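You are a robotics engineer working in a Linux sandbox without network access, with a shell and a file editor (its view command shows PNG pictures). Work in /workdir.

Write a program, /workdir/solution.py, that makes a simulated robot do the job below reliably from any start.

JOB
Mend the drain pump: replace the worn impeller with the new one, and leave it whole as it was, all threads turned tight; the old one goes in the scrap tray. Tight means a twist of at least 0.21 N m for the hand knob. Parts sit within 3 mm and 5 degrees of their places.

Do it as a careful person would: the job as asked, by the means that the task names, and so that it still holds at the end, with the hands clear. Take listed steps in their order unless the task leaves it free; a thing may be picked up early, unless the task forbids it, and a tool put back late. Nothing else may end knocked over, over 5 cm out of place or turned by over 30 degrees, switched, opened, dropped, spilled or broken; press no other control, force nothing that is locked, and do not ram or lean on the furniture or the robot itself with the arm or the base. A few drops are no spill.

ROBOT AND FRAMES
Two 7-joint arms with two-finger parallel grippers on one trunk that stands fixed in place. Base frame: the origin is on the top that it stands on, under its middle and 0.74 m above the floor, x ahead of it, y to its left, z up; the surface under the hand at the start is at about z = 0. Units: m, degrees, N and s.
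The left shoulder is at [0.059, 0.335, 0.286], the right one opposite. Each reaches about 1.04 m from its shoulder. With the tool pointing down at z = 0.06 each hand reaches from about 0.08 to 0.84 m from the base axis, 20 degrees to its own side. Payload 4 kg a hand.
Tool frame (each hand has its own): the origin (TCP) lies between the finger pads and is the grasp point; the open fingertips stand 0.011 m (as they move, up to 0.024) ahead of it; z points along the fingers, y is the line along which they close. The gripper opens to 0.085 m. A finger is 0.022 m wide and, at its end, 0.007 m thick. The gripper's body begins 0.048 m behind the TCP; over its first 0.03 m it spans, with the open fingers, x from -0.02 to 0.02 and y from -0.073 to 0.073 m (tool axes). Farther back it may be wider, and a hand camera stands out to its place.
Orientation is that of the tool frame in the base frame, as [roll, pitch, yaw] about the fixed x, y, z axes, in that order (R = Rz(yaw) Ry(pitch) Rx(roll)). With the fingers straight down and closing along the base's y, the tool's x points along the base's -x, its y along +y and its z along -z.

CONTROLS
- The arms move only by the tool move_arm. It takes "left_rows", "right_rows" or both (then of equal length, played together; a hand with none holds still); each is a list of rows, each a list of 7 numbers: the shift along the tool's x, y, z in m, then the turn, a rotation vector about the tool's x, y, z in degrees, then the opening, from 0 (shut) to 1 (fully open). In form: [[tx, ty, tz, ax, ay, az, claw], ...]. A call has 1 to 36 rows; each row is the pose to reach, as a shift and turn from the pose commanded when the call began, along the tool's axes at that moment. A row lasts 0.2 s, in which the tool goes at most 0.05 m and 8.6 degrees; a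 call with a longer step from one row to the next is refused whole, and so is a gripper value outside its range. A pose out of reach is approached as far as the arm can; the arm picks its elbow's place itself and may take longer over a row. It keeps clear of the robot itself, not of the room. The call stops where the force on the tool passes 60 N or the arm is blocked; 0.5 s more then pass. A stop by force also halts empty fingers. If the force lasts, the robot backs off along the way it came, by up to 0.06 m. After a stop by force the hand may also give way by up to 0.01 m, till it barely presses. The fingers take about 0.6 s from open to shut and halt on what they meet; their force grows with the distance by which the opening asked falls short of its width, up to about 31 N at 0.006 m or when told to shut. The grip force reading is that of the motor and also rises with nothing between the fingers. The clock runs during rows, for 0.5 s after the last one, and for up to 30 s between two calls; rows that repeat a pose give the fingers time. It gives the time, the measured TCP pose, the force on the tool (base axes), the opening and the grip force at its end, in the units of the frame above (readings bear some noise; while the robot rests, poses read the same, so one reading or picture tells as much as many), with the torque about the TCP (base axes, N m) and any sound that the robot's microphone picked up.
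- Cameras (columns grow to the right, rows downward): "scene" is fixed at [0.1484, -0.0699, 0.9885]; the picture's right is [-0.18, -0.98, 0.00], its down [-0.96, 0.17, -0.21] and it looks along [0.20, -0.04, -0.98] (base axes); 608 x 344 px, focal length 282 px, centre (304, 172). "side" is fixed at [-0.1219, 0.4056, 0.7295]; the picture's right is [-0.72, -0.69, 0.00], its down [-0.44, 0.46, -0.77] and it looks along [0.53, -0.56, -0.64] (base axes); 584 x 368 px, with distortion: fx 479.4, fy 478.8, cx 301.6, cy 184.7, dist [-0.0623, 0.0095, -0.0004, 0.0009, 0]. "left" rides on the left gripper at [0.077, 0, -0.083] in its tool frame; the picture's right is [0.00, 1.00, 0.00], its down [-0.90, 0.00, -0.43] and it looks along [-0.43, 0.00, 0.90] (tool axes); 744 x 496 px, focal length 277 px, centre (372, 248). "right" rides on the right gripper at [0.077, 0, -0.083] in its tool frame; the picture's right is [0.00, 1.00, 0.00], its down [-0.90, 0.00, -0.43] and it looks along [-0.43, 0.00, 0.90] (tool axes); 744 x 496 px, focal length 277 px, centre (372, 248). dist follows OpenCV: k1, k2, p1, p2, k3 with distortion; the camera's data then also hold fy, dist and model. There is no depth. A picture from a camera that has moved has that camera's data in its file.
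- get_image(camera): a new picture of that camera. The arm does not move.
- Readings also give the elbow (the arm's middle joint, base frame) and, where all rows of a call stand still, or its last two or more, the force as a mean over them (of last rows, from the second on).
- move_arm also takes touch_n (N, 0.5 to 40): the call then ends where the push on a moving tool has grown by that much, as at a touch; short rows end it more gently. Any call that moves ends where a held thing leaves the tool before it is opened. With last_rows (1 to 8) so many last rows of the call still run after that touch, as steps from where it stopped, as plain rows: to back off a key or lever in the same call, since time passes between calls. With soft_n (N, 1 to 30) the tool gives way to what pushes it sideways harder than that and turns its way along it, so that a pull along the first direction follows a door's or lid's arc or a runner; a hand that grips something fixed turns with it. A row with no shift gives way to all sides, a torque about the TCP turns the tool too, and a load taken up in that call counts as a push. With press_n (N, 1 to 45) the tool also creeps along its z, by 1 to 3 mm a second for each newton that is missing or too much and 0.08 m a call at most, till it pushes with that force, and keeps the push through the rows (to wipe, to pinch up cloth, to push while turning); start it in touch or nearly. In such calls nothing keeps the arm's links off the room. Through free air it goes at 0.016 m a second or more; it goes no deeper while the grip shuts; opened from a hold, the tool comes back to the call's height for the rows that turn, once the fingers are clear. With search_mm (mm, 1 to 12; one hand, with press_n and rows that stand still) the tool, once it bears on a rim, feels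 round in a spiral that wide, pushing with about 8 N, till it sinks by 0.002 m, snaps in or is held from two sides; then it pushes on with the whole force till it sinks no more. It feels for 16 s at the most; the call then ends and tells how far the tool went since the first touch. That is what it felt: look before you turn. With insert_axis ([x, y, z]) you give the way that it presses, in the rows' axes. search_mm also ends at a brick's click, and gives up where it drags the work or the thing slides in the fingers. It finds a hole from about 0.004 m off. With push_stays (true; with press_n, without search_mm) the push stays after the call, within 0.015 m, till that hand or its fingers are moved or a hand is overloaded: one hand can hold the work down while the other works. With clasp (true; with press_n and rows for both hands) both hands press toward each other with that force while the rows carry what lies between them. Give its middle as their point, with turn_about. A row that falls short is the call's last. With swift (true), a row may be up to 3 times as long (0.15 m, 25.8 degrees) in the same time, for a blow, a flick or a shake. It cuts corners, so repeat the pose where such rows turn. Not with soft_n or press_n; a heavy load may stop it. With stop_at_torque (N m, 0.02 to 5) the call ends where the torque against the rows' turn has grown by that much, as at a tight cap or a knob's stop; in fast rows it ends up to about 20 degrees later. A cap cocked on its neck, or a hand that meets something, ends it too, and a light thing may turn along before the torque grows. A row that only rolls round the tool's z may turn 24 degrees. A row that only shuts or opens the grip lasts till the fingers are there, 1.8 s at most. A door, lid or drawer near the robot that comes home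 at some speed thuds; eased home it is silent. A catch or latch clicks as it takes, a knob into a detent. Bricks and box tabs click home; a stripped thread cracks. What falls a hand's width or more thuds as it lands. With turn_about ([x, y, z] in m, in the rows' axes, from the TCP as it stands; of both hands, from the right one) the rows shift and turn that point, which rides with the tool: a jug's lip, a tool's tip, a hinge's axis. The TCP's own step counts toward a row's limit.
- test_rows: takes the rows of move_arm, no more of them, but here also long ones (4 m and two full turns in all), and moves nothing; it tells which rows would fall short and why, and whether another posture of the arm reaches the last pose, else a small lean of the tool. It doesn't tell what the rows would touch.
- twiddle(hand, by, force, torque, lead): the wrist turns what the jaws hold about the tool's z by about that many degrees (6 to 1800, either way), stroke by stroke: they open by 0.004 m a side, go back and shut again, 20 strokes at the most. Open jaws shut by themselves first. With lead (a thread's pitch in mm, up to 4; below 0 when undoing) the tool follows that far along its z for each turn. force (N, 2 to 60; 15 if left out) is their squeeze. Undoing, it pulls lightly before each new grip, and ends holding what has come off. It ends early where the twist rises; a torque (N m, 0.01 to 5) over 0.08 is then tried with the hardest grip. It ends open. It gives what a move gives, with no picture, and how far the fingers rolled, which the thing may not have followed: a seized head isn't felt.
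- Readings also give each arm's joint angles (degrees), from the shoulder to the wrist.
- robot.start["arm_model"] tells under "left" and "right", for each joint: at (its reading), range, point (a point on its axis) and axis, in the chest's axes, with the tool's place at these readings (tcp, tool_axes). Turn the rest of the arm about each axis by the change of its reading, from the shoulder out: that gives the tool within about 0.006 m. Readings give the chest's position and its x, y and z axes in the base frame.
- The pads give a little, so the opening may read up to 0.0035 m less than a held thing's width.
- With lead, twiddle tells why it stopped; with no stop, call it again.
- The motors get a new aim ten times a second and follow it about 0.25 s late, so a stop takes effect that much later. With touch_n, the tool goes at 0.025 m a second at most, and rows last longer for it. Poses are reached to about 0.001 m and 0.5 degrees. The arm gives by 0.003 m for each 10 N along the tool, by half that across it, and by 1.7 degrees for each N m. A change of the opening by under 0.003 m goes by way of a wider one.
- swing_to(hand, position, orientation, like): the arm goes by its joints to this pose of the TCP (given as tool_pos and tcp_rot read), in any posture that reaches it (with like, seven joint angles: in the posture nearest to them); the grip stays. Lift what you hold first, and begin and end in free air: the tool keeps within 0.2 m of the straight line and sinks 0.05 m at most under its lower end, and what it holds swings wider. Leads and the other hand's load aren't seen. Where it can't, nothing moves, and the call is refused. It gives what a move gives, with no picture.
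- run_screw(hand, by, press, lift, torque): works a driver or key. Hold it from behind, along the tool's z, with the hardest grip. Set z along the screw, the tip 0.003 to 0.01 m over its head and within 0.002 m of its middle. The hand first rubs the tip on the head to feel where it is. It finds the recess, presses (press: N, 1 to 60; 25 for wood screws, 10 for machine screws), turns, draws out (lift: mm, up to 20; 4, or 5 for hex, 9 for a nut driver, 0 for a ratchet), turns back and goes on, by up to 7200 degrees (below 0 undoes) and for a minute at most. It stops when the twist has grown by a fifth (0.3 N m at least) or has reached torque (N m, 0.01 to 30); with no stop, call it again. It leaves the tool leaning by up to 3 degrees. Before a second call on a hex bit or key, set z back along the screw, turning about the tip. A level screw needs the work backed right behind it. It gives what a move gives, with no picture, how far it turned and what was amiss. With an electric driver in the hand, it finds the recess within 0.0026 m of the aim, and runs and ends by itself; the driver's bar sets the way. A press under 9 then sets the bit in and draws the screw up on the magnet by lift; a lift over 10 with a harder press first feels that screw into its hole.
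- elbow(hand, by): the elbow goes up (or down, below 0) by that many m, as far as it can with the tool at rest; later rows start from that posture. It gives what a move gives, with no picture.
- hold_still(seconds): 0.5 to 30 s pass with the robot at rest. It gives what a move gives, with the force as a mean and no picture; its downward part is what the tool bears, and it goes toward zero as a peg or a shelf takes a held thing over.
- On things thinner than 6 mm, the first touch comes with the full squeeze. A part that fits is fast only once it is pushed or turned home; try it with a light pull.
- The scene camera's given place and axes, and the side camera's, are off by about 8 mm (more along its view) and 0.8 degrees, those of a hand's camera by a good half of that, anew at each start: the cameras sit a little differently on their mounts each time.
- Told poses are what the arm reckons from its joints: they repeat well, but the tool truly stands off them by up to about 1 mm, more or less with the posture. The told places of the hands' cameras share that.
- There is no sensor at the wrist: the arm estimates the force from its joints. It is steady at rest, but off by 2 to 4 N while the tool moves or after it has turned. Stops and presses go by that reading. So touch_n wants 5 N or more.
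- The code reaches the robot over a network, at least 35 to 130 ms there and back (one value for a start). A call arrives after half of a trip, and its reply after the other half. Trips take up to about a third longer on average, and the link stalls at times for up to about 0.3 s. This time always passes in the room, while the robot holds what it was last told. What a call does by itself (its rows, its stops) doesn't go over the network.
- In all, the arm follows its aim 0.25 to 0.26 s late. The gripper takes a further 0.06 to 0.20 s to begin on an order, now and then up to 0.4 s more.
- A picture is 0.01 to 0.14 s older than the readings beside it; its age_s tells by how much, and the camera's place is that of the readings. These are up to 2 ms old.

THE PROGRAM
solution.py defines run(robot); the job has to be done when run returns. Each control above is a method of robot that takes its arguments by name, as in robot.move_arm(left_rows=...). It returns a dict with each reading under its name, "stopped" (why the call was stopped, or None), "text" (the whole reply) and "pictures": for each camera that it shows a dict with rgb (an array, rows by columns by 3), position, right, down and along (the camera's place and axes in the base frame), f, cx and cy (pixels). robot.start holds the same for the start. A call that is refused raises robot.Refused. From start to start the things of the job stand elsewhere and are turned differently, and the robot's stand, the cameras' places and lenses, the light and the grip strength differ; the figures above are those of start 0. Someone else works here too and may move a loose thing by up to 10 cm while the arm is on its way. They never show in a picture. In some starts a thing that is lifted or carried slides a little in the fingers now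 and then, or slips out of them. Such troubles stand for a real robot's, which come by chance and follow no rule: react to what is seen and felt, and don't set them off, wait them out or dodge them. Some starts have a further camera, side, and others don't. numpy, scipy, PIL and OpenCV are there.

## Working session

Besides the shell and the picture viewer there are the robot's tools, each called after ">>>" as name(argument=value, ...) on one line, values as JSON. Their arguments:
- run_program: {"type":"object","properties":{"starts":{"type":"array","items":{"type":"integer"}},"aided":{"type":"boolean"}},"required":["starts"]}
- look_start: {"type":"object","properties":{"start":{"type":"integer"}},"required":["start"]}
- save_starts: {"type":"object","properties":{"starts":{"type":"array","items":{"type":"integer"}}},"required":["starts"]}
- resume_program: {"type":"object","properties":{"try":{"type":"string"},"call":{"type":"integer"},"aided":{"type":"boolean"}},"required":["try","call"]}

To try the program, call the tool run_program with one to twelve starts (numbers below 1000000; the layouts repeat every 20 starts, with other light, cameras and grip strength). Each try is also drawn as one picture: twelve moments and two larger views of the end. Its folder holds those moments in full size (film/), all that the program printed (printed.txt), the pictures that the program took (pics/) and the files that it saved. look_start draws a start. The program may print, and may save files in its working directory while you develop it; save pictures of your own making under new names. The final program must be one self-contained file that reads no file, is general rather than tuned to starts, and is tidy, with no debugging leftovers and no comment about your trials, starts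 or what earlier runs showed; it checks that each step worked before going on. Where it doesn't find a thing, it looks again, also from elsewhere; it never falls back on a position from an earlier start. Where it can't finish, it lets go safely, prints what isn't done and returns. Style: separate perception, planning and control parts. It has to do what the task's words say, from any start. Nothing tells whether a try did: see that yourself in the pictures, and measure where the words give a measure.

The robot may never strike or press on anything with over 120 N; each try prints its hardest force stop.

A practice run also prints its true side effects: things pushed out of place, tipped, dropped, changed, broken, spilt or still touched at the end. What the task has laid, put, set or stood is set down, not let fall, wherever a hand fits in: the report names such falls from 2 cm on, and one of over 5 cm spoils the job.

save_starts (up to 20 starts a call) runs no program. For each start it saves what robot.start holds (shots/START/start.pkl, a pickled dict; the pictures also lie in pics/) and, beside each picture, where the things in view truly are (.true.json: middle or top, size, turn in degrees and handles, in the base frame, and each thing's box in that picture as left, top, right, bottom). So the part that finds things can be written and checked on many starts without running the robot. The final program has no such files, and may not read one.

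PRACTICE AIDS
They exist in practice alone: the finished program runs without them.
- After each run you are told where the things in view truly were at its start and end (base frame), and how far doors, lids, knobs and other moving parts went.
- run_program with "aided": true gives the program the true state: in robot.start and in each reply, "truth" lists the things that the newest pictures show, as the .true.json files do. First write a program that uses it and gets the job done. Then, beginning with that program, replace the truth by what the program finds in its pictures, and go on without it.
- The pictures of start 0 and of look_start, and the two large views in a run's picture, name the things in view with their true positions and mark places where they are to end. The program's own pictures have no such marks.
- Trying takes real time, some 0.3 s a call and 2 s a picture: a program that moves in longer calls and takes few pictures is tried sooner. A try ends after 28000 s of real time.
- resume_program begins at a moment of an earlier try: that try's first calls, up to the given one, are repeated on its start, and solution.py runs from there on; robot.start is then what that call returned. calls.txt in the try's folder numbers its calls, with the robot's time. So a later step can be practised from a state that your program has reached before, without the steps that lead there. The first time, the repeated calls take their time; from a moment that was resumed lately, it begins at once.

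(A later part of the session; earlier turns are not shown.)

```bash
cd /workdir && awk '$1+0>=412 && $1+0<=470' runs/021_start15/log.txt | grep -v "unreach\|route\|choose" | cut -c1-230 | sed 's/  */ /g'; echo; awk '$1+0>=412 && $1+0<=460' runs/021_start17/log.txt | grep -v "unreach\|choose" | cut -c1-230 | sed 's/  */ /g'
```

```text
 412.0 feel 4 [225.4 90.5 41.2] [-177.7, -47.6, 101.7] F [1.4, 1.7, -1.4] op 0.0301 q [-3, 83, -72, 133, -47, -32, 129]
 414.6 travel 3 [225.2 89.8 78.1] [-177.7, -47.5, 101.7] F [-1.2, 0.3, 0.4] op 0.0301 q [-4, 76, -74, 133, -53, -29, 129]
 418.4 travel 16 [409.4 80.8 82.6] [-179.9, 29.4, 75.2] F [-1.7, -0.7, 0.8] op 0.0381 q [38, 81, -77, 42, -108, -117, 175]
 420.5 travel 0 [410. 81. 82.4] [180.0, 29.3, 75.1] F [-0.7, 0.3, 0.3] op 0.0381 q [38, 81, -77, 42, -108, -117, 175]
 420.5 Setback: dropped on purpose
 420.5 note hand knob (423.3 81.0 0.0 y0.0 t0) err(202.3 -23.0 0.0 y-31) tilt 180
 421.4 grip 1 [409.9 81. 82.3] [180.0, 29.4, 75.1] F [-1.0, 0.0, 0.3] op 0.0468 q [38, 81, -77, 42, -108, -117, 175]
 422.2 travel 5 [407.9 77. 111.5] [179.6, 29.1, 74.9] F [-1.3, -1.2, 1.0] op 0.0468 q [38, 77, -74, 44, -113, -117, 175]
 423.0 travel 3 [407. 76. 122.1] [179.7, 29.1, 74.9] F [-1.5, 0.4, 0.0] op 0.0468 q [38, 76, -72, 43, -114, -118, 176]
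 423.9 travel 2 [405.7 75.6 132.8] [179.4, 28.6, 74.3] F [0.6, 0.0, 0.9] op 0.0468 q [38, 75, -72, 44, -115, -118, 175]
 424.8 travel 2 [404. 74.8 143.1] [179.2, 28.5, 74.3] F [-2.5, -0.1, 0.1] op 0.0468 q [38, 73, -70, 44, -118, -118, 175]
 425.7 travel 2 [403.1 73.3 152.6] [178.9, 28.1, 74.1] F [-0.4, -0.5, 0.3] op 0.0468 q [38, 72, -70, 45, -118, -118, 175]
 425.7 sight hand knob False (423.3 81.0 0.0 y0.0 t0) err(49.3 -43.0 0.0 y25) tilt 90 pic 19 2.2s
 425.7 note hand knob (373.3 105.6 2.6 y101.8 t98) err(-0.7 -18.4 2.6 y-17) tilt 90
 425.7 sight_fallen hand knob True (373.3 105.6 2.6 y101.8 t98) err(-0.7 -18.4 2.6 y-17) tilt 90 a0.54 pic 19 15.4s
 444.3 travel 2 [401.2 72.5 163.2] [179.0, 28.1, 74.1] F [-0.8, 0.4, 1.4] op 0.0468 q [38, 70, -68, 44, -120, -118, 176]
 445.1 travel 1 [400.3 71.4 175.3] [178.7, 27.6, 73.5] F [-1.3, 2.2, -0.1] op 0.0468 q [38, 69, -66, 45, -122, -118, 175]
 446.1 travel 1 [399. 70.3 186.5] [178.4, 27.1, 73.3] F [-1.5, 0.1, 0.7] op 0.0468 q [38, 68, -67, 45, -123, -118, 175]
 447.3 travel 14 [396.1 71.5 185.6] [178.1, 25.9, 76.8] F [-2.4, -0.6, 1.0] op 0.0849 q [37, 68, -71, 49, -119, -117, 175]
 447.3 note hand knob (377.3 112.6 18.2 y-78.8 t92) err(3.3 -11.4 18.2 y18) tilt 90
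 447.3 sight_fallen hand knob True (377.3 112.6 18.2 y-78.8 t92) err(3.3 -11.4 18.2 y18) tilt 90 a0.64 pic 22 17.4s
 447.3 == take off hand knob 2
 447.3 Setback: the hand can't get at the hand knob
 467.0 travel 3 [395.6 70.3 192.3] [178.1, 25.8, 76.8] F [-1.2, -0.9, 0.7] op 0.0849 q [37, 67, -71, 48, -120, -118, 175]
 468.1 travel 1 [394.4 69.1 200. ] [177.8, 25.5, 76.6] F [-2.1, -0.2, 0.8] op 0.0849 q [37, 66, -70, 49, -121, -118, 175]
 468.9 travel 15 [394.4 69.3 199.8] [177.8, 25.5, 76.6] F [-1.7, -0.7, 0.3] op 0.0849 q [37, 66, -70, 49, -121, -118, 175]
 469.7 travel 1 [394.4 69.3 199.8] [177.8, 25.5, 76.6] F [-1.7, -0.5, -0.1] op 0.0849 q [37, 66, -70, 49, -121, -118, 175]

 412.0 travel 6 [433.4 -71.8 59.8] [163.8, -19.9, -19.7] F [-3.2, -0.4, -1.5] op 0.0391 q [70, 47, 31, 99, 3, 46, -71]
 413.9 reach 7 [439.5 -82.5 33.5] [163.7, -19.9, -19.8] F [-0.9, 0.5, 4.1] op 0.0391 q [68, 50, 31, 101, 2, 42, -70]
 413.9 has_moved hand knob False err(8.4 -6.4 13.9 y-22) tilt 61 a0.64 pic 16 0.1s
 415.1 grip 1 [439.5 -83.4 33.9] [163.6, -20.0, -19.8] F [-1.3, -0.3, 6.0] op 0.0299 q [68, 50, 31, 101, 2, 42, -70]
 416.4 feel 4 [439.8 -82.9 48.3] [163.8, -19.9, -19.7] F [0.1, -0.1, -1.0] op 0.0299 q [69, 48, 31, 100, 3, 43, -70]
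 416.4 route top 198 [3, 40, 3] pic 16 0.1s
 416.4 route top 189 [3, 28, 3] pic 16 0.1s
 416.4 route top 189 [3, 28, 1] pic 16 0.1s
 418.7 travel 3 [440.3 -83.1 86.3] [163.8, -19.9, -19.8] F [-0.1, -0.1, -1.6] op 0.0299 q [69, 44, 32, 99, 4, 48, -69]
 424.9 travel 28 [280.7 148.3 71.7] [179.9, 39.9, 34.1] F [-1.3, 0.1, -0.5] op 0.0299 q [57, 74, 0, 33, -15, 110, -23]
 426.0 travel 3 [280.9 147.6 63.4] [179.9, 39.9, 34.1] F [-1.3, -0.3, -1.1] op 0.0299 q [57, 74, 0, 34, -15, 109, -23]
 430.7 feel 21 [280.8 147.9 29.4] [179.9, 39.9, 34.1] F [0.5, 0.7, 1.2] op 0.0299 q [57, 77, 0, 34, -14, 106, -22] stopped in row 20 (right hand): the force on the tool changed by as much as was asked; the commanded pose no
 431.7 gives 2 [280.8 148. 29.4] [-180.0, 40.0, 34.1] F [0.2, 0.0, 4.4] op 0.0299 q [57, 77, 0, 33, -14, 106, -22]
 432.4 gives 1 [280.8 148. 29.4] [-180.0, 39.9, 34.1] F [0.6, 0.9, 1.3] op 0.0299 q [57, 77, 0, 34, -14, 106, -22]
 432.4 sight_load hand knob (270.2 140.8 1.6 y-109.9 t0) err(1.2 0.8 1.6 y-1) tilt 1 a0.09 pic 17 0.4s
 432.4 note hand knob (270.2 140.8 0.0 y-109.9 t0) err(1.2 0.8 0.0 y-1) tilt 1
 433.9 grip 1 [281. 148. 29.5] [-180.0, 39.9, 34.4] F [1.0, 1.2, 0.3] op 0.0389 q [57, 77, 0, 33, -14, 106, -22]
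 435.3 travel 4 [297. 158.5 67.5] [-180.0, 39.9, 34.4] F [0.5, 0.5, -1.0] op 0.0389 q [56, 79, -1, 22, -15, 116, -24]
 435.3 route top 400 [4, 6, 1] pic 17 0.0s
 436.7 travel 4 [295.8 158. 102.1] [180.0, 39.6, 34.4] F [0.6, 0.5, 0.4] op 0.0389 q [53, 77, -20, 21, 1, 118, -29]
 436.7 route top 200 [3, 13, 1] pic 17 0.0s
 437.5 travel 3 [295.2 156.7 117.3] [-179.4, 39.3, 34.3] F [2.7, 0.1, 0.5] op 0.0389 q [52, 76, -24, 23, 4, 117, -31]
 437.5 route top 200 [3, 7, 1] pic 18 0.0s
 438.6 travel 3 [295.7 155.2 131.6] [-179.2, 38.6, 34.4] F [1.3, 1.0, -0.1] op 0.0389 q [52, 74, -24, 25, 4, 117, -31]
 438.6 route top 200 [2, 20, 1] pic 19 0.1s
 439.5 travel 2 [295.5 155.8 143.3] [-178.7, 38.3, 34.3] F [1.6, 0.9, -0.4] op 0.0389 q [51, 73, -24, 25, 3, 118, -32]
 439.5 note hand knob (269.6 139.6 0.0 y35.4 t0) err(-0.4 -0.4 0.0 y0) tilt 0
 439.5 sight hand knob True (269.6 139.6 0.0 y35.4 t0) err(-0.4 -0.4 0.0 y0) tilt 0 a0.80 pic 20 0.4s
 439.5 route top 200 [2, 12, 3] pic 20 0.1s
 440.9 travel 2 [295.7 154.7 152.7] [-178.5, 37.7, 34.3] F [0.7, 1.5, -0.5] op 0.0389 q [51, 71, -24, 26, 3, 117, -32]
 440.9 route top 200 [2, 7, 3] pic 21 0.0s
 441.8 travel 2 [294.7 154.7 161.5] [-178.5, 37.6, 34.3] F [-0.3, 1.3, 0.9] op 0.0389 q [51, 71, -24, 26, 3, 118, -32]
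 441.8 route top 200 [1, 20, 3] pic 22 0.1s
 442.7 travel 1 [296.7 155.2 172.6] [-177.8, 36.6, 34.2] F [0.1, -0.7, -0.6] op 0.0389 q [50, 69, -29, 27, 6, 117, -34]
 442.7 note hand knob (269.7 139.7 0.6 y35.4 t1) err(-0.3 -0.3 0.6 y0) tilt 0
 442.7 sight_fallen hand knob True (269.7 139.7 0.0 y35.4 t0) err(-0.3 -0.3 0.0 y0) tilt 0 a0.85 pic 23 8.6s
 442.7 == take off the clamp plate
 442.7 route top 200 [1, 9, 2] pic 23 0.0s
 442.7 route top 200 [1, 17, 2] pic 23 0.1s
 442.7 route top 200 [1, 9, 2] pic 23 0.0s
 442.7 route top 200 [1, 17, 2] pic 23 0.1s
 442.7 route top 200 [1, 10, 2] pic 23 0.0s
 442.7 route top 200 [1, 8, 2] pic 23 0.0s
 442.7 route top 200 [1, 16, 2] pic 23 0.1s
 442.7 route top 200 [1, 17, 2] pic 23 0.1s
 442.7 route top 200 [1, 11, 2] pic 23 0.0s
 442.7 route top 200 [1, 8, 2] pic 23 0.0s
 442.7 route top 200 [1, 16, 2] pic 23 0.1s
 442.7 route top 200 [1, 17, 2] pic 23 0.1s
 442.7 route top 200 [1, 16, 2] pic 23 0.0s
 442.7 route top 200 [1, 8, 2] pic 23 0.0s
 442.7 route top 200 [1, 15, 3] pic 23 0.1s
 442.7 route top 200 [1, 8, 3] pic 23 0.0s
 442.7 route top 200 [1, 18, 3] pic 23 0.1s
 442.7 route top 200 [1, 8, 3] pic 23 0.0s
 442.7 Setback: the hand can't get at the clamp plate
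 442.7 route top 200 [1] pic 23 0.0s
 454.7 travel 3 [297.5 155.6 183.1] [-177.2, 36.3, 34.5] F [0.4, -0.2, -0.5] op 0.0389 q [50, 69, -29, 26, 6, 118, -34]
 454.7 route top 400 [1, 6, 1] pic 23 0.0s
 455.5 travel 1 [298. 155.4 192.3] [-177.1, 35.6, 34.1] F [0.7, -0.1, -0.8] op 0.0389 q [50, 68, -29, 27, 5, 118, -34]
 458.1 travel 6 [357.2 -2.6 391.4] [-179.5, -0.7, 13.8] F [2.3, 1.3, -0.9] op 0.0389 q [31, 19, -25, 70, 8, 92, -41]
 460.0 travel 3 [357.3 -2.5 391.3] [-179.4, -0.7, 13.8] F [2.1, 0.9, -1.0] op 0.0389 q [31, 19, -25, 70, 8, 92, -41]
```

```bash
cd /workdir && wc -l src/* && cat build.sh && cat src/a_geometry.py src/e_planning.py
```

```text
  244 src/a_geometry.py
   92 src/b_models.py
  383 src/c_vision.py
  128 src/d_scene.py
  184 src/e_planning.py
  154 src/f_control.py
  358 src/g_job.py
 1543 total
#!/bin/bash
cd /workdir
if [ "$1" = final ]; then cat src/[a-z]_*.py > solution.py; else cat src/[a-z]_*.py $2 devtail.py > solution.py; fi
python -c "import solution" && wc -l solution.py
"""Mend the drain pump: open it, swap the impeller, close it and turn the knobs tight.

Lengths are in metres and angles in degrees.  A pose is a 4 x 4 matrix in the base frame.
"""
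import copy
import itertools
import re
from contextlib import suppress
from dataclasses import dataclass, field, replace
from functools import cached_property, lru_cache, partial

import cv2
import numpy as np
from scipy.ndimage import maximum_filter1d
from scipy.spatial import ConvexHull
from scipy.spatial.transform import Rotation


# ======================================================================================
# Geometry
# ======================================================================================

UP = np.array([0.0, 0.0, 1.0])


def pose_of(position=(0.0, 0.0, 0.0), yaw=0.0, axes=None):
    pose = np.eye(4)
    c, s = np.cos(np.radians(yaw)), np.sin(np.radians(yaw))
    pose[:3, :3] = [[c, -s, 0], [s, c, 0], [0, 0, 1]] if axes is None else axes
    pose[:len(position), 3] = position
    return pose


def turned(rotvec):
    return Rotation.from_rotvec(rotvec, degrees=True).as_matrix()


def rotvec_of(axes):
    return Rotation.from_matrix(axes[:3, :3]).as_rotvec(degrees=True)


def tipped(angle):
    return pose_of(axes=turned((0, angle, 0)))


def hand_down(position, yaw, lean=0.0):
    """The tool with its fingers down; at yaw 0 its camera is on the robot's side."""
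    return pose_of(position, yaw) @ tipped(180 - lean)


def raised(pose, by):
    return pose_of((0, 0, by)) @ pose


def backed(tool, by):
    return tool @ pose_of((0, 0, -by))


def at_height(pose, height):
    return raised(pose, height - pose[2, 3])


def nudged(pose, change):
    """The pose shifted along the axes of its parent frame, and turned in place about them."""
    return pose_of(pose[:3, 3] + change[:3], axes=turned(change[3:]) @ pose[:3, :3])


def righted(pose, most):
    """The pose tipped in place toward upright, by an angle of most at the most."""
    hinge = np.cross(pose[:3, 2], UP)
    return nudged(pose, np.r_[0, 0, 0, min(tilt_of(pose), most) * hinge / (np.linalg.norm(hinge) + 1e-12)])


def yaw_of(pose):
    return np.degrees(np.arctan2(-pose[0, 1], pose[1, 1]))


def tilt_of(pose):
    """The angle of a thing's axis from straight up."""
    return np.degrees(np.arccos(np.clip(pose[2, 2], -1, 1)))


def lean_of(tool):
    """The angle of the fingers from straight down."""
    return 180 - tilt_of(tool)


def wrap(angle, period=360.0):
    return (angle + period / 2) % period - period / 2


def apply(pose, points):
    return points @ pose[:3, :3].T + pose[:3, 3]


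def apart(a, b):
    """Level distance between two poses."""
    return np.linalg.norm(a[:2, 3] - b[:2, 3])


def line(start, goal, turn=None, step=0.04):
    """Poses, one for each row, straight from start to goal; turn is the part about the vertical."""
    turn = wrap(yaw_of(goal) - yaw_of(start)) if turn is None else turn
    shift = goal[:3, 3] - start[:3, 3]
    lean = rotvec_of((pose_of(yaw=turn) @ start)[:3, :3].T @ goal[:3, :3])
    count = int(max(np.linalg.norm(shift) / step, np.hypot(turn, np.linalg.norm(lean)) / 8)) + 1
    return [pose_of(start[:3, 3] + share * shift, share * turn) @ pose_of(axes=start[:3, :3] @ turned(share * lean))
            for share in np.arange(1, count + 1) / count]


def circle(radius, x=0.0, y=0.0, corners=48):
    angle = np.linspace(0, 2 * np.pi, corners, endpoint=False)
    radius = radius(angle) if callable(radius) else radius
    return np.c_[x + radius * np.cos(angle), y + radius * np.sin(angle)]


def rectangle(length, width, x=0.0, y=0.0, fillet=0.0):
    points = []
    for quarter, (sx, sy) in enumerate(((1, 1), (-1, 1), (-1, -1), (1, -1))):
        for angle in (quarter + np.linspace(0, 1, 5 if fillet else 1)) * np.pi / 2:
            points.append((x + sx * (length / 2 - fillet) + fillet * np.cos(angle),
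                           y + sy * (width / 2 - fillet) + fillet * np.sin(angle)))
    return np.array(points)


class Prism:
    """A counter-clockwise outline drawn out from low to high along the z of its frame.

    shows: "contour" (only its silhouette is a reliable edge), "top" (the top rim as well),
    "rim" (a mere rim, as of a hole, that hides nothing) or "nothing" (it only hides).
    """

    def __init__(self, outline, low, high, shows="contour", frame=np.eye(4), spacing=0.0015, fillet=0.0):
        self.outline, self.low, self.high = np.asarray(outline, float), low, high
        self.shows, self.frame, self.spacing, self.fillet = shows, frame, spacing, fillet
        sides = np.roll(self.outline, -1, axis=0) - self.outline
        lengths = np.linalg.norm(sides, axis=1)
        self.ways = sides / lengths[:, None]
        self.outward = np.c_[self.ways[:, 1], -self.ways[:, 0]]
        ends = np.cumsum(lengths)
        marks = np.arange(spacing / 2, ends[-1], spacing)
        self.side_of = np.searchsorted(ends, marks)
        along = marks - (ends - lengths)[self.side_of]
        self.ring = self.outline[self.side_of] + along[:, None] * self.ways[self.side_of]
        self.corners = apply(frame, np.array([(x, y, z) for z in (low, high) for x, y in self.outline]))
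        self.planes = None
        if shows != "rim":
            self.planes = np.unique(ConvexHull(self.corners).equations.round(7), axis=0)

    def moved(self, pose):
        return Prism(self.outline, self.low, self.high, self.shows, pose @ self.frame, self.spacing, self.fillet)

    @cached_property
    def skin(self):
        """Points spread over the prism's sides and ends."""
        heights = np.linspace(self.low, self.high, int((self.high - self.low) / self.spacing) + 2)
        middle = self.outline.mean(axis=0)
        sides = [(x, y, z) for z in heights for x, y in [*self.ring, *self.outline]]
        ends = [(x, y, z) for z in (self.low, self.high) for x, y in [middle, *(self.ring + middle) / 2]]
        return apply(self.frame, np.array(sides + ends))

    def edges(self, eye):
        """Points on the edges that face the eye, each with the edge's direction."""
        eye = apply(np.linalg.inv(self.frame), eye)
        facing = ((eye[:2] - self.outline) * self.outward).sum(axis=1) > 0
        rows = []
        for z, up in ((self.high, 1), (self.low, -1)):
            level = np.zeros(len(self.ring))
            points, ways = np.c_[self.ring, level + z], np.c_[self.ways[self.side_of], level]
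            contour = facing[self.side_of] != (up * (eye[2] - z) > 0)
            corner = np.c_[self.outward[self.side_of], level + up]
            across = np.cross(ways, eye - points)
            across *= (np.sign((across * corner).sum(axis=1)) / np.linalg.norm(across, axis=1))[:, None]
            points += self.fillet * (np.where(contour[:, None], across, corner / np.sqrt(2)) - corner)
            rows.append(np.c_[points, ways][contour | (up > 0 and eye[2] > z and self.shows != "contour")])
            if self.shows == "rim":
                break
        heights = np.arange(self.low + self.spacing / 2, self.high, self.spacing)
        for x, y in self.outline[facing != np.roll(facing, 1)]:
            rows.append(np.array([(x, y, z, 0, 0, 1) for z in heights]).reshape(-1, 6))
        rows = np.vstack(rows)
        return np.c_[apply(self.frame, rows[:, :3]), rows[:, 3:] @ self.frame[:3, :3].T]

    def exits(self, points, ends, margin):
        """The share of the way from each point to its end after which it leaves the prism; 0 if it misses it."""
        depth = points @ self.planes[:, :3].T + self.planes[:, 3] - margin
        rate = (ends - points) @ self.planes[:, :3].T
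        crossing = -depth / np.where(np.abs(rate) < 1e-12, 1e-12, rate)
        enter = np.where(rate <= -1e-12, crossing, 0).max(axis=1, initial=0)
        leave = np.where(rate > -1e-12, crossing, 1).min(axis=1, initial=1)
        return np.where(enter < leave, leave, 0)


class Shape:
    """A rigid body made of prisms; it looks the same after a turn by period."""

    def __init__(self, prisms, period=360):
        self.prisms, self.period = prisms, period
        self.solids = [prism for prism in prisms if prism.planes is not None]
        self.corners = np.vstack([prism.corners for prism in prisms])
        self.radius = np.linalg.norm(self.corners[:, :2], axis=1).max()
        self.middle = np.array([0, 0, self.corners[:, 2].max() / 2])
        low, high = self.corners.min(axis=0), self.corners.max(axis=0)
        self.box = Prism(rectangle(*(high - low)[:2], *(high + low)[:2] / 2), low[2], high[2], spacing=0.02)

    def moved(self, pose):
        return [prism.moved(pose) for prism in self.prisms]

    def resting(self, attitude):
        """The pose with this attitude in which the body lies on z = 0, its middle over the origin."""
        x, y, _ = apply(attitude, self.middle)
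        return pose_of((-x, -y, -apply(attitude, self.corners)[:, 2].min())) @ attitude

    @cached_property
    def skin(self):
        return np.vstack([prism.skin for prism in self.prisms])

    def exits(self, pose, points, ends, margin):
        back = np.linalg.inv(pose)
        points, ends = apply(back, points), apply(back, ends)
        if not self.box.exits(points, ends, margin).any():
            return np.zeros(len(points))
        return np.max([solid.exits(points, ends, margin) for solid in self.solids], axis=0)

    def edges(self, pose, eye):
        """Points and directions of the edges that the body does not hide itself."""
        eye = apply(np.linalg.inv(pose), eye)
        edges = {prism: prism.edges(eye) for prism in self.prisms if prism.shows != "nothing"}
        owners = np.repeat(list(edges), [len(rows) for rows in edges.values()])
        rows = np.vstack(list(edges.values()))
        hidden = np.any([solid.exits(rows[:, :3], eye, 0.0001) * (owners != solid) for solid in self.solids], axis=0)
        return apply(pose, rows[~hidden, :3]), rows[~hidden, 3:] @ pose[:3, :3].T

    def distance(self, pose, points):
        """A lower bound of each point's distance from the body; below zero inside it."""
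        points = apply(np.linalg.inv(pose), points)
        return np.min([(points @ s.planes[:, :3].T + s.planes[:, 3]).max(axis=-1) for s in self.solids], axis=0)

    def level_distance(self, pose, points):
        """The same, as seen from above."""
        footprint = ConvexHull(apply(pose, self.corners)[:, :2]).equations
        return (points[:, :2] @ footprint[:, :2].T + footprint[:, 2]).max(axis=1)


# ======================================================================================
# Planning
# ======================================================================================

CRUISE_HEIGHT = 0.20
LOAD_HEIGHT = 0.035
MARGIN = 0.018
SAG = 0.008
STANDOFF = 0.03
LOOKOUTS = [hand_down((x, y, 0.33), yaw)
            for x, y, yaw in ((0.30, -0.05, 0), (0.30, 0.18, 0), (0.36, 0.15, 180), (0.38, -0.15, 180))]
HOME, PARKING = (0.36, 0.0, 0.40), (0.36, 0.50, 0.42)
WRIST_RANGE = 165
STROKE = 288
MOST_LEAN = 50


class Setback(Exception):
    """A step didn't work out."""


def rounds_of(pump):
    """Tool poses from which the camera sees the pump from four sides and from straight above."""
    stops = ((0, 0, 0), (0.035, 0, -25), (0, -90, 0), (0, -180, 0), (0, -270, 0))
    return [at_height(pump, 0) @ hand_down((x, 0, 0.175), yaw, lean) for x, yaw, lean in stops]


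def summit(poses):
    return max(pose[2, 3] for pose in poses)


class Planner:
    """Chooses routes, grasps and places that the arm reaches and where the hand has room."""

    def __init__(self, scene, arm):
        self.scene, self.arm = scene, arm

    def rise(self, points, margin):
        """How far the points must go up to be over all that stands on the table."""
        return max(shape.exits(pose, points, points + UP, margin).max() for shape, pose in self.scene.bodies())

    def clear_heights(self, tools):
        """For each tool pose, the least height at which hand and load pass over everything."""
        hand = hand_shape(self.arm.opening)
        outline = np.vstack([hand.corners, hand.skin[::5], WRIST.skin])
        if self.scene.load:
            outline = np.vstack([outline, apply(self.scene.held, self.scene.load.look.shape.box.skin) + (0, 0, SAG)])
        sunk = [apply(at_height(tool, 0), outline) for tool in tools]
        return np.array([max(self.rise(points, MARGIN), LOAD_HEIGHT - points[:, 2].min()) for points in sunk])

    def route(self, goal):
        """The legs of the way to goal: up, across and down, unless it lies straight above or below."""
        start, turn = self.arm.aim, self.arm.turn_to(goal)
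        step = 0.015 if self.scene.load else 0.04
        if apart(start, goal) < 0.012 and np.linalg.norm(rotvec_of(np.linalg.inv(start) @ goal)) < 20 and abs(turn) < 20:
            return [line(start, goal, turn, step)]
        track = [start] + line(start, at_height(goal, start[2, 3]), turn, step)
        arches = []
        for bow in (0, 0.04, -0.04, 0.08, -0.08, 0.12, -0.12):
            arches.append(self.arch(track, goal, bow))
            if summit(arches[-1]) < max(CRUISE_HEIGHT, summit([start, goal])) + 0.03:
                break
        arch = min(arches, key=summit)
        across = [pose for before, after in zip(arch, arch[1:]) for pose in line(before, after, step=1.2 * step)]
        return [line(start, arch[0], step=step), across, line(arch[-1], goal, step=step)]

    def arch(self, track, goal, bow):
        """A level track, bowed aside and lifted over what is in its way.  A load is kept as low as may be."""
        start = track[0]
        aside = bow * np.cross(UP, goal[:3, 3] - start[:3, 3]) / max(apart(start, goal), 0.1)
        track = [pose_of(np.sin(angle) * aside) @ pose for angle, pose in zip(np.linspace(0, np.pi, len(track)), track)]
        heights = np.r_[start[2, 3], maximum_filter1d(self.clear_heights(track), 3), goal[2, 3]]
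        heights = np.minimum(np.maximum.accumulate(heights), np.maximum.accumulate(heights[::-1])[::-1])
        least = np.linspace(*np.maximum(CRUISE_HEIGHT, heights[[0, -1]]), len(track)) * (self.scene.load is None)
        return [at_height(pose, height) for pose, height in zip(track, np.maximum(least, heights[1:-1]))]

    def overhead(self):
        return at_height(self.arm.aim, max(CRUISE_HEIGHT, self.arm.aim[2, 3]))

    def home(self):
        return self.arm.upright(HOME, np.clip(self.arm.wrist, -STROKE / 2, STROKE / 2))

    def viewpoints(self, thing, least_height):
        """Tool poses from which the camera sees a thing from three sides."""
        away = thing.middle[:2] - self.arm.shoulder
        spot = self.arm.shoulder + away / np.linalg.norm(away) * np.clip(np.linalg.norm(away), 0.26, 0.68)
        tools = [self.arm.upright(spot, twist) for twist in (-120, 0, 120)]
        return [at_height(tool, max(height, least_height)) for tool, height in zip(tools, self.clear_heights(tools))]

    def room(self, tool, opening, part):
        """How far the hand stays from all but a part, or None if it can't sink and move in to this pose."""
        others, standoff, gaps = self.scene.bodies(but=part), backed(tool, STANDOFF), []
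        corners = np.vstack([apply(pose, shape.corners) for shape, pose in others])
        for piece in (hand_shape(opening), WRIST):
            points = apply(tool, piece.skin)
            gaps += [piece.distance(tool, corners).min(), *(shape.distance(pose, points).min() for shape, pose in others)]
            if (points[:, 2].min() < 0 or min(gaps) < -0.002 or self.rise(apply(standoff, piece.skin), -0.002)
                    or piece.exits(standoff, corners, corners - UP, 0).any()):
                return None
        return min(gaps)

    def choose(self, part, options):
        """Of (tool pose, grip, cost) entries, settle on the cheapest once room and the wrist's ease are counted in."""
        ranked = []
        for tool, grip, cost in options:
            room = self.room(tool, grip.opening, part)
            if room is not None and abs(self.arm.twist(tool)) + lean_of(tool) < WRIST_RANGE:
                bend = abs(tool[:3, 2] @ pose_of(yaw=self.arm.bearing(tool[:3, 3]))[:3, 0])
                cost += 3000 * max(0, MARGIN - room) + 40 * bend + abs(self.arm.turn_to(tool)) / 30
                ranked.append((cost, tool, grip))
        for _, tool, grip in sorted(ranked, key=lambda entry: entry[0]):
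            if self.arm.reaches(self.route(tool)):
                part.grip = grip
                return tool
        return None

    def grasps(self, part, grips, angles):
        """The ways of taking a part at these angles to its axis in which the pads close on nothing but the grip."""
        shape = part.look.shape
        for grip, yaw, angle in ((grip, yaw, angle) for grip in grips for yaw in grip.yaws for angle in angles):
            tool = grip.tool(part.pose, yaw, angle)
            shut = apply(tool, hand_shape(grip.width).skin)
            if lean_of(tool) < MOST_LEAN + 5 and shape.distance(part.pose, shut).min() > -0.002:
                slant = max(lean_of(tool), lean_of(grip.tool(np.eye(4), yaw, angle))) + 60 * abs(tool[2, 1])
                twist_at_seat = wrap(self.arm.twist(grip.tool(self.scene.seat(part), yaw)), shape.period)
                needs_regrasp = abs(twist_at_seat) > WRIST_RANGE - grip.spin
                yield tool, grip, slant + 40 * needs_regrasp + abs(wrap(yaw, shape.period)) * grip.spin / 30

    def grasp(self, part):
        """The tool's pose for taking a part, along the part's axis if that will do."""
        for grips, angles in ((part.grips[:1], [0]), (part.grips, range(-180, 180, 10))):
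            tool = self.choose(part, self.grasps(part, grips, angles))
            if tool is not None:
                return tool
        raise Setback(f"the hand can't get at the {part.name}")

    def stud_grasp(self, knob, twist):
        """The tool's pose on the flats of a knob on its stud, with the wrist near this twist."""
        position = self.onto_stud(knob)[:3, 3]
        yaw = yaw_of(self.arm.upright(position, twist))
        return hand_down(position, yaw + wrap(yaw_of(knob.pose) - yaw, knob.grip.yaws.step))

    def onto_stud(self, knob):
        """The tool's pose that has a knob on the tip of its stud, with the wrist ready to screw it on."""
        return self.arm.upright(knob.grip.tool(raised(self.scene.seat(knob), THREAD_LENGTH))[:3, 3], STROKE / 2)

    def delivery(self, place, turns, rest=np.eye(4)):
        """The tool's pose that has the load at a place, turned about the vertical by any of these angles, or None."""
        part, back = self.scene.load, np.linalg.inv(self.scene.held)
        return self.choose(part, [(place @ pose_of(yaw=turn) @ rest @ back, part.grip, 0) for turn in turns])

    def into(self, place, turns):
        tool = self.delivery(place, turns)
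        if tool is None:
            raise Setback(f"the {self.scene.load.name} can't be put in its place with this grasp")
        return tool

    def into_seat(self):
        return self.into(self.scene.seat(self.scene.load), range(0, 360, self.scene.load.look.shape.period))

    def into_tray(self):
        return self.into(at_height(self.scene.tray.pose, TRAY_FLOOR), range(0, 360, 30))

    def free_spots(self, radius, views):
        """Bare places of this size near the pump and well within reach, the best first."""
        spots = np.array(list(itertools.product(np.arange(0.14, 0.52, 0.01), np.arange(-0.4, 0.4, 0.01), [0.0])))
        gap = np.min([shape.level_distance(pose, spots) for shape, pose in self.scene.bodies()], axis=0) - radius
        crowd = np.min([shape.level_distance(pose, spots) for shape, pose in self.scene.columns], axis=0)
        reach = np.linalg.norm(spots[:, :2] - self.arm.shoulder, axis=1)
        bare = np.mean([self.scene.bare(spots + (x, y, 0), views) for x, y in circle(radius, corners=8)], axis=0)
        cost = (np.linalg.norm(spots - self.scene.pump[:3, 3], axis=1) + 0.3 * ramp(gap, 0.035, 0.01)
                + 0.2 * ramp(crowd, 0.16, 0.08) + 0.4 * ramp(abs(reach - 0.46), 0.13, 0.24) + 0.5 * (1 - bare))
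        return spots[gap > 0.01][np.argsort(cost[gap > 0.01])[:60:6]]

    def onto_table(self, views):
        """The tool's pose that sets the load down on a free spot, as nearly upright as the grasp allows."""
        shape = self.scene.load.look.shape
        hanging = hand_down((0, 0, 0), yaw_of(self.arm.aim)) @ self.scene.held
        spots = self.free_spots(shape.radius + (0 if tilt_of(hanging) < 25 else 0.02), views)
        for lean, spot in itertools.product((MOST_LEAN, 35), spots):
            tool = self.delivery(pose_of(spot), range(0, 360, 30), shape.resting(righted(hanging, lean)))
            if tool is not None:
                return tool
        raise Setback(f"there is no free spot for the {self.scene.load.name}")
```

```bash
cd /workdir && cat src/f_control.py
```

```text
# ======================================================================================
# Control
# ======================================================================================

WIDE_OPEN = 0.085
MOST_ROWS = 36


class Arm:
    """One arm.  Rows count from the pose last commanded, which is kept as aim."""

    def __init__(self, robot, hand):
        self.robot, self.hand, self.reply = robot, hand, robot.start
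        model = robot.start["arm_model"][hand]
        self.shoulder = np.array(model["point"][0][:2])
        self.sense = -np.sign(np.dot(model["axis"][6], model["tool_axes"][2]))
        self.aim, self.claw = self.tool, min(self.opening, WIDE_OPEN)
        self.mount = Mount(robot.start["pictures"][hand], self.tool)

    @property
    def tool(self):
        axes = Rotation.from_euler("xyz", self.reply[self.hand + "_tcp_rot"], degrees=True).as_matrix()
        return pose_of(self.reply[self.hand + "_tool_pos"], axes=axes)

    @property
    def opening(self):
        return self.reply[self.hand + "_opening"]

    @property
    def wrist(self):
        return self.sense * self.reply[self.hand + "_joint angles"][6]

    def bearing(self, position):
        x, y = np.subtract(position[:2], self.shoulder)
        return np.degrees(np.arctan2(y, x))

    def upright(self, position, twist):
        """The tool pointing down, with the wrist turned this far from its middle."""
        return hand_down(position, self.bearing(position) + 180 + twist)

    def twist(self, tool):
        return wrap(yaw_of(tool) - yaw_of(self.upright(tool[:3, 3], 0)))

    def turn_to(self, goal):
        """The turn about the vertical that leads to goal without winding the wrist past its stop."""
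        roughly = self.twist(goal) - self.wrist
        return roughly + wrap(yaw_of(goal) - yaw_of(self.aim) - roughly)

    def rows(self, poses, opening):
        steps = [np.linalg.inv(self.aim) @ pose for pose in poses]
        rows = [np.r_[step[:3, 3], rotvec_of(step), opening / WIDE_OPEN].round(7).tolist() for step in steps]
        return {self.hand + "_rows": rows}

    def reaches(self, legs):
        poses = [pose for leg in legs for pose in leg[::-5][::-1]]
        return self.robot.test_rows(**self.rows(poses, self.claw))["text"].startswith("every row is in reach")

    def play(self, poses, opening=None, **options):
        """Run through the poses; tell whether the last one was reached without a stop."""
        self.claw = self.claw if opening is None else opening
        for first in range(0, len(poses), MOST_ROWS):
            part = poses[first:first + MOST_ROWS]
            self.reply = self.robot.move_arm(**self.rows(part, self.claw), **options)
            self.aim = self.tool if self.reply["stopped"] else part[-1]
            if "left the tool" in (self.reply["stopped"] or ""):
                raise Setback("the part has slipped out of the fingers")
            if self.reply["stopped"]:
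                return False
        return True

    def follow(self, poses, opening=None):
        if not self.play(poses, opening):
            raise Setback(f"the arm was stopped: {self.reply['stopped']}")

    def travel(self, legs, opening=None):
        """Go along a route through free air, moving the fingers once the hand is up; tell whether it arrived."""
        goal = legs[-1][-1]
        for leg, claw in zip(legs[:-1], (None, opening)):
            self.follow(leg, claw)
            if not self.is_at(leg[-1], 0.015, 8):
                self.aim = self.tool
                return False
        self.follow(legs[-1] + [goal, goal], opening)
        for _ in range(2):
            if self.is_at(goal, 0.0015, 0.7) or not self.is_at(goal, 0.005, 5):
                break
            self.aim = self.tool
            self.follow(line(self.aim, goal) + [goal, goal])
        arrived = self.is_at(goal, 0.003, 1.5)
        self.aim = goal if arrived else self.tool
        return arrived

    def swing(self, goal):
        """Go by the joints to an upright pose in free air, into the posture with the elbow up and ahead."""
        angles = Rotation.from_matrix(goal[:3, :3]).as_euler("xyz", degrees=True)
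        posture = np.array([self.sense * self.bearing(goal[:3, 3]), 25, 0, 80, 0, 80, self.sense * self.twist(goal)])
        with suppress(self.robot.Refused):
            self.reply = self.robot.swing_to(hand=self.hand, position=goal[:3, 3].tolist(),
                                             orientation=angles.tolist(), like=posture.tolist())
            self.aim = self.tool

    def is_at(self, goal, shift, turn):
        miss = np.linalg.inv(goal) @ self.tool
        return np.linalg.norm(miss[:3, 3]) < shift and np.linalg.norm(rotvec_of(miss)) < turn

    def grip(self, opening):
        self.follow([self.aim], opening)

    def feel(self, height, force, step):
        """Go straight up or down to a height; tell whether nothing was met on the way."""
        goal = at_height(self.aim, height)
        free = self.play(line(self.aim, goal, step=step), touch_n=force)
        self.aim = goal if free else at_height(goal, self.tool[2, 3])
        return free

    def gives(self, by):
        """Pull or push a little, up or down; tell whether the tool came along."""
        before = at_height(self.aim, self.tool[2, 3])
        self.follow([raised(before, by)] * 2)
        if (self.tool[2, 3] - before[2, 3]) / by > 0.4:
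            return True
        self.follow([before])
        return False

    def land(self, lowest):
        """Sink until something bears what the hand holds; tell whether that happened above lowest."""
        while not self.feel(lowest, 6, 0.002):
            if not self.gives(-0.002):
                return True
        return not self.gives(-0.002)

    def wiggle_in(self):
        """Press down and feel round for the way in."""
        self.play([self.aim] * 5, press_n=10, search_mm=3)
        self.aim = self.tool

    def roll(self, turn):
        """Turn the upright hand counter-clockwise, as seen from above."""
        angles = np.linspace(0, turn, int(np.ceil(abs(turn) / 12)) + 1)[1:]
        self.follow([self.aim @ pose_of(yaw=-angle) for angle in angles])

    def twist_tight(self, turn, torque):
        """Turn a knob clockwise; give the angle at which the torque was reached, or None."""
        self.reply = self.robot.twiddle(hand=self.hand, by=turn, force=30, torque=torque, lead=THREAD_PITCH * 1000)
        self.aim, self.claw = self.tool, self.opening
        if "rose to the torque" not in self.reply["text"]:
            return None
        return float(re.search(r"fingers rolled: (-?[\d.]+)", self.reply["text"]).group(1))

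    def view(self):
        picture = self.robot.get_image(camera=self.hand)["pictures"][self.hand]
        return View(picture, self.tool, self.mount, [(hand_shape(self.opening), self.tool)])
```

```bash
cd /workdir && cat src/g_job.py
```

```text
# ======================================================================================
# The job
# ======================================================================================

HOVER = 0.045
TIGHT_TORQUE = 0.4
ATTEMPTS = 5


class Repair:
    """The steps of the job.  Each one checks its outcome and can be taken up again after a setback."""

    def __init__(self, robot):
        self.arm, self.idle = Arm(robot, "right"), Arm(robot, "left")
        self.scene = Scene([self.arm.shoulder, self.idle.shoulder, (0, 0)])
        self.planner = Planner(self.scene, self.arm)
        self.table_views = []
        self.wound = {}
        self.last_part = None

    def steps(self):
        scene = self.scene
        yield "find the pump", self.find_pump
        yield "find the scrap tray and the new impeller", self.find_others
        for number, knob in enumerate(scene.knobs, 1):
            yield f"take off hand knob {number}", partial(self.take_off_knob, knob)
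        for part in (scene.plate, scene.housing):
            yield f"take off the {part.name}", partial(self.take_off, part)
        yield "put the worn impeller in the scrap tray", self.scrap
        for part in (scene.new, scene.housing, scene.plate):
            yield f"fit the {part.name}", partial(self.fit, part)
        for number, knob in enumerate(scene.knobs, 1):
            yield f"start hand knob {number} on its stud", partial(self.start_thread, knob)
            yield f"run hand knob {number} down", partial(self.run_down, knob)
        yield "turn both hand knobs tight", self.tighten
        yield "check the finished work", self.inspect

    def go(self, goal, opening=None):
        if not self.arm.travel(self.planner.route(goal), opening):
            raise Setback("the arm fell short of its aim")

    def go_home(self):
        """Bring the hand up into free air and the arm into its working posture."""
        self.arm.travel(self.planner.route(self.planner.home()))
        if self.arm.tool[2, 3] > HOME[2] - 0.06:
            self.arm.swing(self.planner.home())

    # Looking

    def find_pump(self):
        self.idle.travel(Planner(self.scene, self.idle).route(self.idle.upright(PARKING, self.idle.wrist)))
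        for lookout in LOOKOUTS:
            self.go_home()
            overview = self.view_from(lookout)
            pump = find(LOOKS["pump"], [overview], TABLE_MIDDLE, TABLE_SPAN, rise=0.02)
            if pump is not None:
                views = [self.view_from(tool) for tool in rounds_of(pump)]
                pump = calibrate(self.arm.mount, at_height(pump, 0), views)
            if pump is not None:
                self.scene.place_pump(pump)
                self.table_views = self.scene.views_of(None, [overview] + views)
                return
        raise Setback("the pump is nowhere to be seen")

    def find_others(self):
        self.scene.sight(self.scene.leaflet, self.table_views)
        for thing in (self.scene.tray, self.scene.new):
            if not self.scene.sight(thing, self.table_views):
                self.search(thing)

    def view_from(self, tool):
        self.arm.travel(self.planner.route(tool), None if self.scene.load else WIDE_OPEN)
        return self.arm.view()

    def search(self, thing):
        """Look for a thing round its last place, from high up and round the pump.  A part may lie any way up."""
        scene = self.scene
        tours = [(LOOKOUTS, TABLE_MIDDLE[:3, 3], TABLE_SPAN), (rounds_of(scene.pump), scene.pump[:3, 3], 0.15)]
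        if thing.pose is not None:
            tours.insert(0, (self.planner.viewpoints(thing, CRUISE_HEIGHT), thing.middle, 0.18))
        for tools, around, span in tours:
            views = [self.view_from(tool) for tool in tools]
            if scene.sight(thing, views) and (not thing.grips or thing.seated or self.examine(thing)):
                return
            if thing.grips and scene.sight_fallen(thing, views, around, span) and self.examine(thing):
                return
        raise Setback(f"the {thing.name} is nowhere to be seen")

    def examine(self, part):
        """Make out from close by just how a sighted part lies; tell whether it is there."""
        views = [self.view_from(tool) for tool in self.planner.viewpoints(part, part.lowest + 0.12)]
        return self.scene.sight_fallen(part, views, part.middle, 0.02 + part.look.shape.radius / 2)

    def look_at(self, thing):
        """Bring the thing's pose up to date; tell whether it was seen from here, where it was expected."""
        expected = thing.pose
        if thing.upright and self.scene.sight(thing, [self.arm.view()]):
            return thing.is_at(expected)
        self.search(thing)
        return False

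    def hover(self, thing, plan):
        """Bring the hand over a thing, following it until it stays put; give the pose planned for it."""
        for _ in range(6):
            expected = thing.pose
            if thing.upright:
                self.go(raised(plan(), HOVER), None if self.scene.load else thing.grip.opening)
                self.look_at(thing)
            if thing.is_at(expected):
                return plan()
        raise Setback(f"the {thing.name} doesn't stay put")

    # Taking and putting

    def reach(self, part, grasp):
        """Lower the open fingers round a part."""
        self.go(backed(grasp, STANDOFF), part.grip.opening)
        if not self.arm.play(line(self.arm.aim, grasp, step=0.005), touch_n=10):
            raise Setback(f"the fingers met something on the way to the {part.name}")
        if not part.seated and self.scene.has_moved(part, self.arm.view()):
            raise Setback(f"the {part.name} has moved")

    def holds(self, part):
        return self.arm.claw == 0 and abs(self.arm.opening - part.grip.width) < 0.003

    def shut_on(self, part):
        self.arm.grip(0)
        if not self.holds(part):
            raise Setback(f"the fingers missed the {part.name}")

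    def lift(self, part, held):
        self.scene.load, self.scene.held = part, held
        if not self.arm.feel(self.arm.aim[2, 3] + part.grip.draw, 15, 0.004):
            raise Setback(f"the {part.name} didn't come up freely")

    def take(self, part):
        self.last_part, part.fell = part, False
        grasp = self.hover(part, partial(self.planner.grasp, part))
        self.reach(part, grasp)
        self.shut_on(part)
        self.lift(part, np.linalg.inv(grasp) @ part.pose)

    def take_upright(self, part):
        """Take a part from straight above; one that lies or is awkward to reach is first stood on a free spot."""
        for _ in range(4):
            self.take(part)
            if part.grip is part.grips[0] and max(lean_of(self.arm.aim), lean_of(self.scene.held)) < 2:
                return
            self.put_aside()
        raise Setback(f"the {part.name} can't be stood up")

    def check_load(self):
        """Make sure that the load is still there; give its pose."""
        if not self.holds(self.scene.load):
            raise Setback(f"the {self.scene.load.name} has slipped out of the fingers")
        self.scene.sight_load(self.arm.view())
        return self.arm.tool @ self.scene.held

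    def land(self, tool, clearance):
        """Sink toward a tool pose until the load is borne; give the load's pose."""
        self.go(raised(tool, clearance))
        if not self.arm.land(tool[2, 3] - 0.006):
            raise Setback(f"nothing bears the {self.scene.load.name}")
        return self.check_load()

    def lower(self, tool, clearance):
        """Land the load just at the place that it has with the tool at this pose, however it shifts on the way.

        Gives how far above that place it came to rest.
        """
        place = tool @ self.scene.held
        self.go(raised(tool, clearance + 0.02))
        self.check_load()
        return self.land(self.planner.into(place, [0]), clearance)[2, 3] - place[2, 3]

    def release(self, height):
        """Let go of the load, which stands at this height, back off and see where it is."""
        part, self.scene.load = self.scene.load, None
        self.scene.note(part, at_height(self.arm.tool @ self.scene.held, height))
        self.arm.grip(part.grip.opening)
        self.arm.travel([line(self.arm.aim, raised(backed(self.arm.aim, STANDOFF), HOVER - STANDOFF))])
        if lean_of(self.arm.aim) > 5:
            self.go_home()
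            self.search(part)
        else:
            self.look_at(part)

    def put_aside(self):
        part = self.scene.load
        pose = self.land(self.planner.onto_table(self.table_views), LOAD_HEIGHT)
        gap = apply(pose, part.look.shape.corners)[:, 2].min()
        if gap > (0.0035 if lean_of(self.arm.aim) < 5 else 0.01):
            raise Setback(f"the {part.name} came down on something")
        self.release(pose[2, 3] - gap)

    # Opening the pump

    def take_off_knob(self, knob):
        self.last_part = knob
        if knob.seated:
            grasp = self.hover(knob, partial(self.planner.stud_grasp, knob, -STROKE / 2))
        if knob.seated:
            self.reach(knob, grasp)
            self.unscrew(knob)
            self.lift(knob, np.linalg.inv(grasp) @ raised(knob.pose, THREAD_LENGTH))
            self.put_aside()
        self.take_off(knob)

    def unscrew(self, knob):
        grasp = self.arm.aim
        for _ in range(12):
            self.shut_on(knob)
            self.arm.roll(STROKE)
            if self.arm.gives(0.0035):
                return
            self.arm.grip(knob.grip.opening)
            self.arm.roll(-STROKE)
            self.arm.follow([grasp])
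        raise Setback("the hand knob doesn't come off")

    def take_off(self, part):
        if not self.scene.stands_aside(part):
            self.take(part)
            self.put_aside()

    def scrap(self):
        worn, tray = self.scene.worn, self.scene.tray
        if worn.fell or not self.scene.in_tray(worn):
            self.take_upright(worn)
            if self.lower(self.hover(tray, self.planner.into_tray), 0.028) > 0.005:
                raise Setback("the worn impeller came down on something")
            if not self.look_at(tray):
                raise Setback("the scrap tray has moved")
            self.release(TRAY_FLOOR)
        if not self.scene.in_tray(worn):
            raise Setback("the worn impeller isn't in the scrap tray")

    # Closing it

    def fit(self, part):
        self.take_upright(part)
        seat = self.scene.seat(part)[2, 3]
        if self.lower(self.planner.into_seat(), part.grip.draw) > 0.003:
            self.arm.wiggle_in()
            if self.check_load()[2, 3] > seat + 0.004:
                raise Setback(f"the {part.name} doesn't go into its seat")
        self.release(seat)
        if not self.scene.sits_true(part):
            raise Setback(f"the {part.name} doesn't sit true")

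    def start_thread(self, knob):
        self.take_upright(knob)
        if abs(self.lower(self.planner.onto_stud(knob), knob.grip.draw)) > 0.0045 or lean_of(self.arm.aim) > 3:
            raise Setback("the hand knob missed its stud")
        self.arm.follow([raised(self.arm.aim, -0.0015)])
        self.arm.roll(-STROKE)
        if self.arm.gives(0.0035):
            raise Setback("the thread didn't catch")
        self.wound[knob] = STROKE
        self.release((self.arm.tool @ self.scene.held)[2, 3])

    def run_down(self, knob):
        """Turn a knob on by the length of its thread, so that both meet the plate together."""
        whole = 360 * THREAD_LENGTH / THREAD_PITCH
        self.reach_for_knob(knob, STROKE / 2)
        while self.wound[knob] < whole:
            turn = min(STROKE, whole - self.wound[knob])
            self.shut_on(knob)
            self.wound[knob] += turn
            self.arm.roll(-turn)
            self.arm.grip(knob.grip.opening)
            if self.wound[knob] < whole:
                self.arm.roll(turn)

    def reach_for_knob(self, knob, twist):
        grasp = self.hover(knob, partial(self.planner.stud_grasp, knob, twist))
        if not knob.seated:
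            raise Setback("the hand knob isn't on its stud")
        self.reach(knob, grasp)

    def tighten(self):
        """Tighten the knobs by turns until both, one right after the other, take the torque almost at once."""
        firm = 0
        for knob in self.scene.knobs * 10:
            self.reach_for_knob(knob, 60)
            rolled = self.arm.twist_tight(90, TIGHT_TORQUE)
            firm = firm + 1 if rolled is not None and rolled < 15 else 0
            if firm == len(self.scene.knobs):
                return
        raise Setback("the hand knobs don't come tight")

    def inspect(self):
        scene = self.scene
        self.go(self.arm.upright((*scene.tray.pose[:2, 3], CRUISE_HEIGHT), self.arm.wrist))
        self.look_at(scene.tray)
        self.look_at(scene.worn)
        self.scrap()
        if not scene.looks_whole([self.view_from(tool) for tool in rounds_of(scene.pump)[:3:2]]):
            raise Setback("the pump doesn't look whole")

    # After a setback, and at the end

    def recover(self):
        """Get the hand empty and clear, and see where the part is that it was working on."""
        part = self.scene.load
        if part and self.holds(part) and self.arm.feel(self.planner.overhead()[2, 3], 20, 0.005):
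            view = self.arm.view()
            for thing in self.scene.things:
                if thing not in (part, self.scene.leaflet) and not thing.seated:
                    self.scene.sight(thing, [view])
            self.put_aside()
        elif part:
            part.fell = True
            self.scene.note(part, pose_of(self.arm.aim[:2, 3]))
        self.let_go()
        self.go_home()
        if self.last_part:
            self.search(self.last_part)

    def lay_down(self):
        """Stand the load on the table without any check, as a last resort."""
        tool = self.planner.onto_table(self.table_views)
        self.go(raised(tool, HOVER))
        self.arm.land(tool[2, 3] - 0.015)

    def withdraw(self):
        self.let_go()
        self.go(LOOKOUTS[0], WIDE_OPEN)

    def let_go(self):
        self.scene.load = None
        if self.arm.claw == 0:
            self.arm.grip(min(WIDE_OPEN, self.arm.opening + 0.009))
        self.arm.travel(self.planner.route(self.planner.overhead()))


def persist(robot, step, recover=None):
    """Try a step until it works; tell whether it did."""
    for attempt in range(ATTEMPTS):
        try:
            if attempt and recover:
                recover()
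            step()
            return True
        except (Setback, robot.Refused) as setback:
            print(f"Setback: {setback}")
    return False


def run(robot):
    repair = Repair(robot)
    steps = list(repair.steps())
    while steps and persist(robot, steps[0][1], repair.recover):
        steps.pop(0)
    if repair.scene.load and not persist(robot, repair.recover):
        persist(robot, repair.lay_down)
    persist(robot, repair.withdraw)
    print("Not done: " + "; ".join(name for name, _ in steps) if steps else "The pump is mended.")
```

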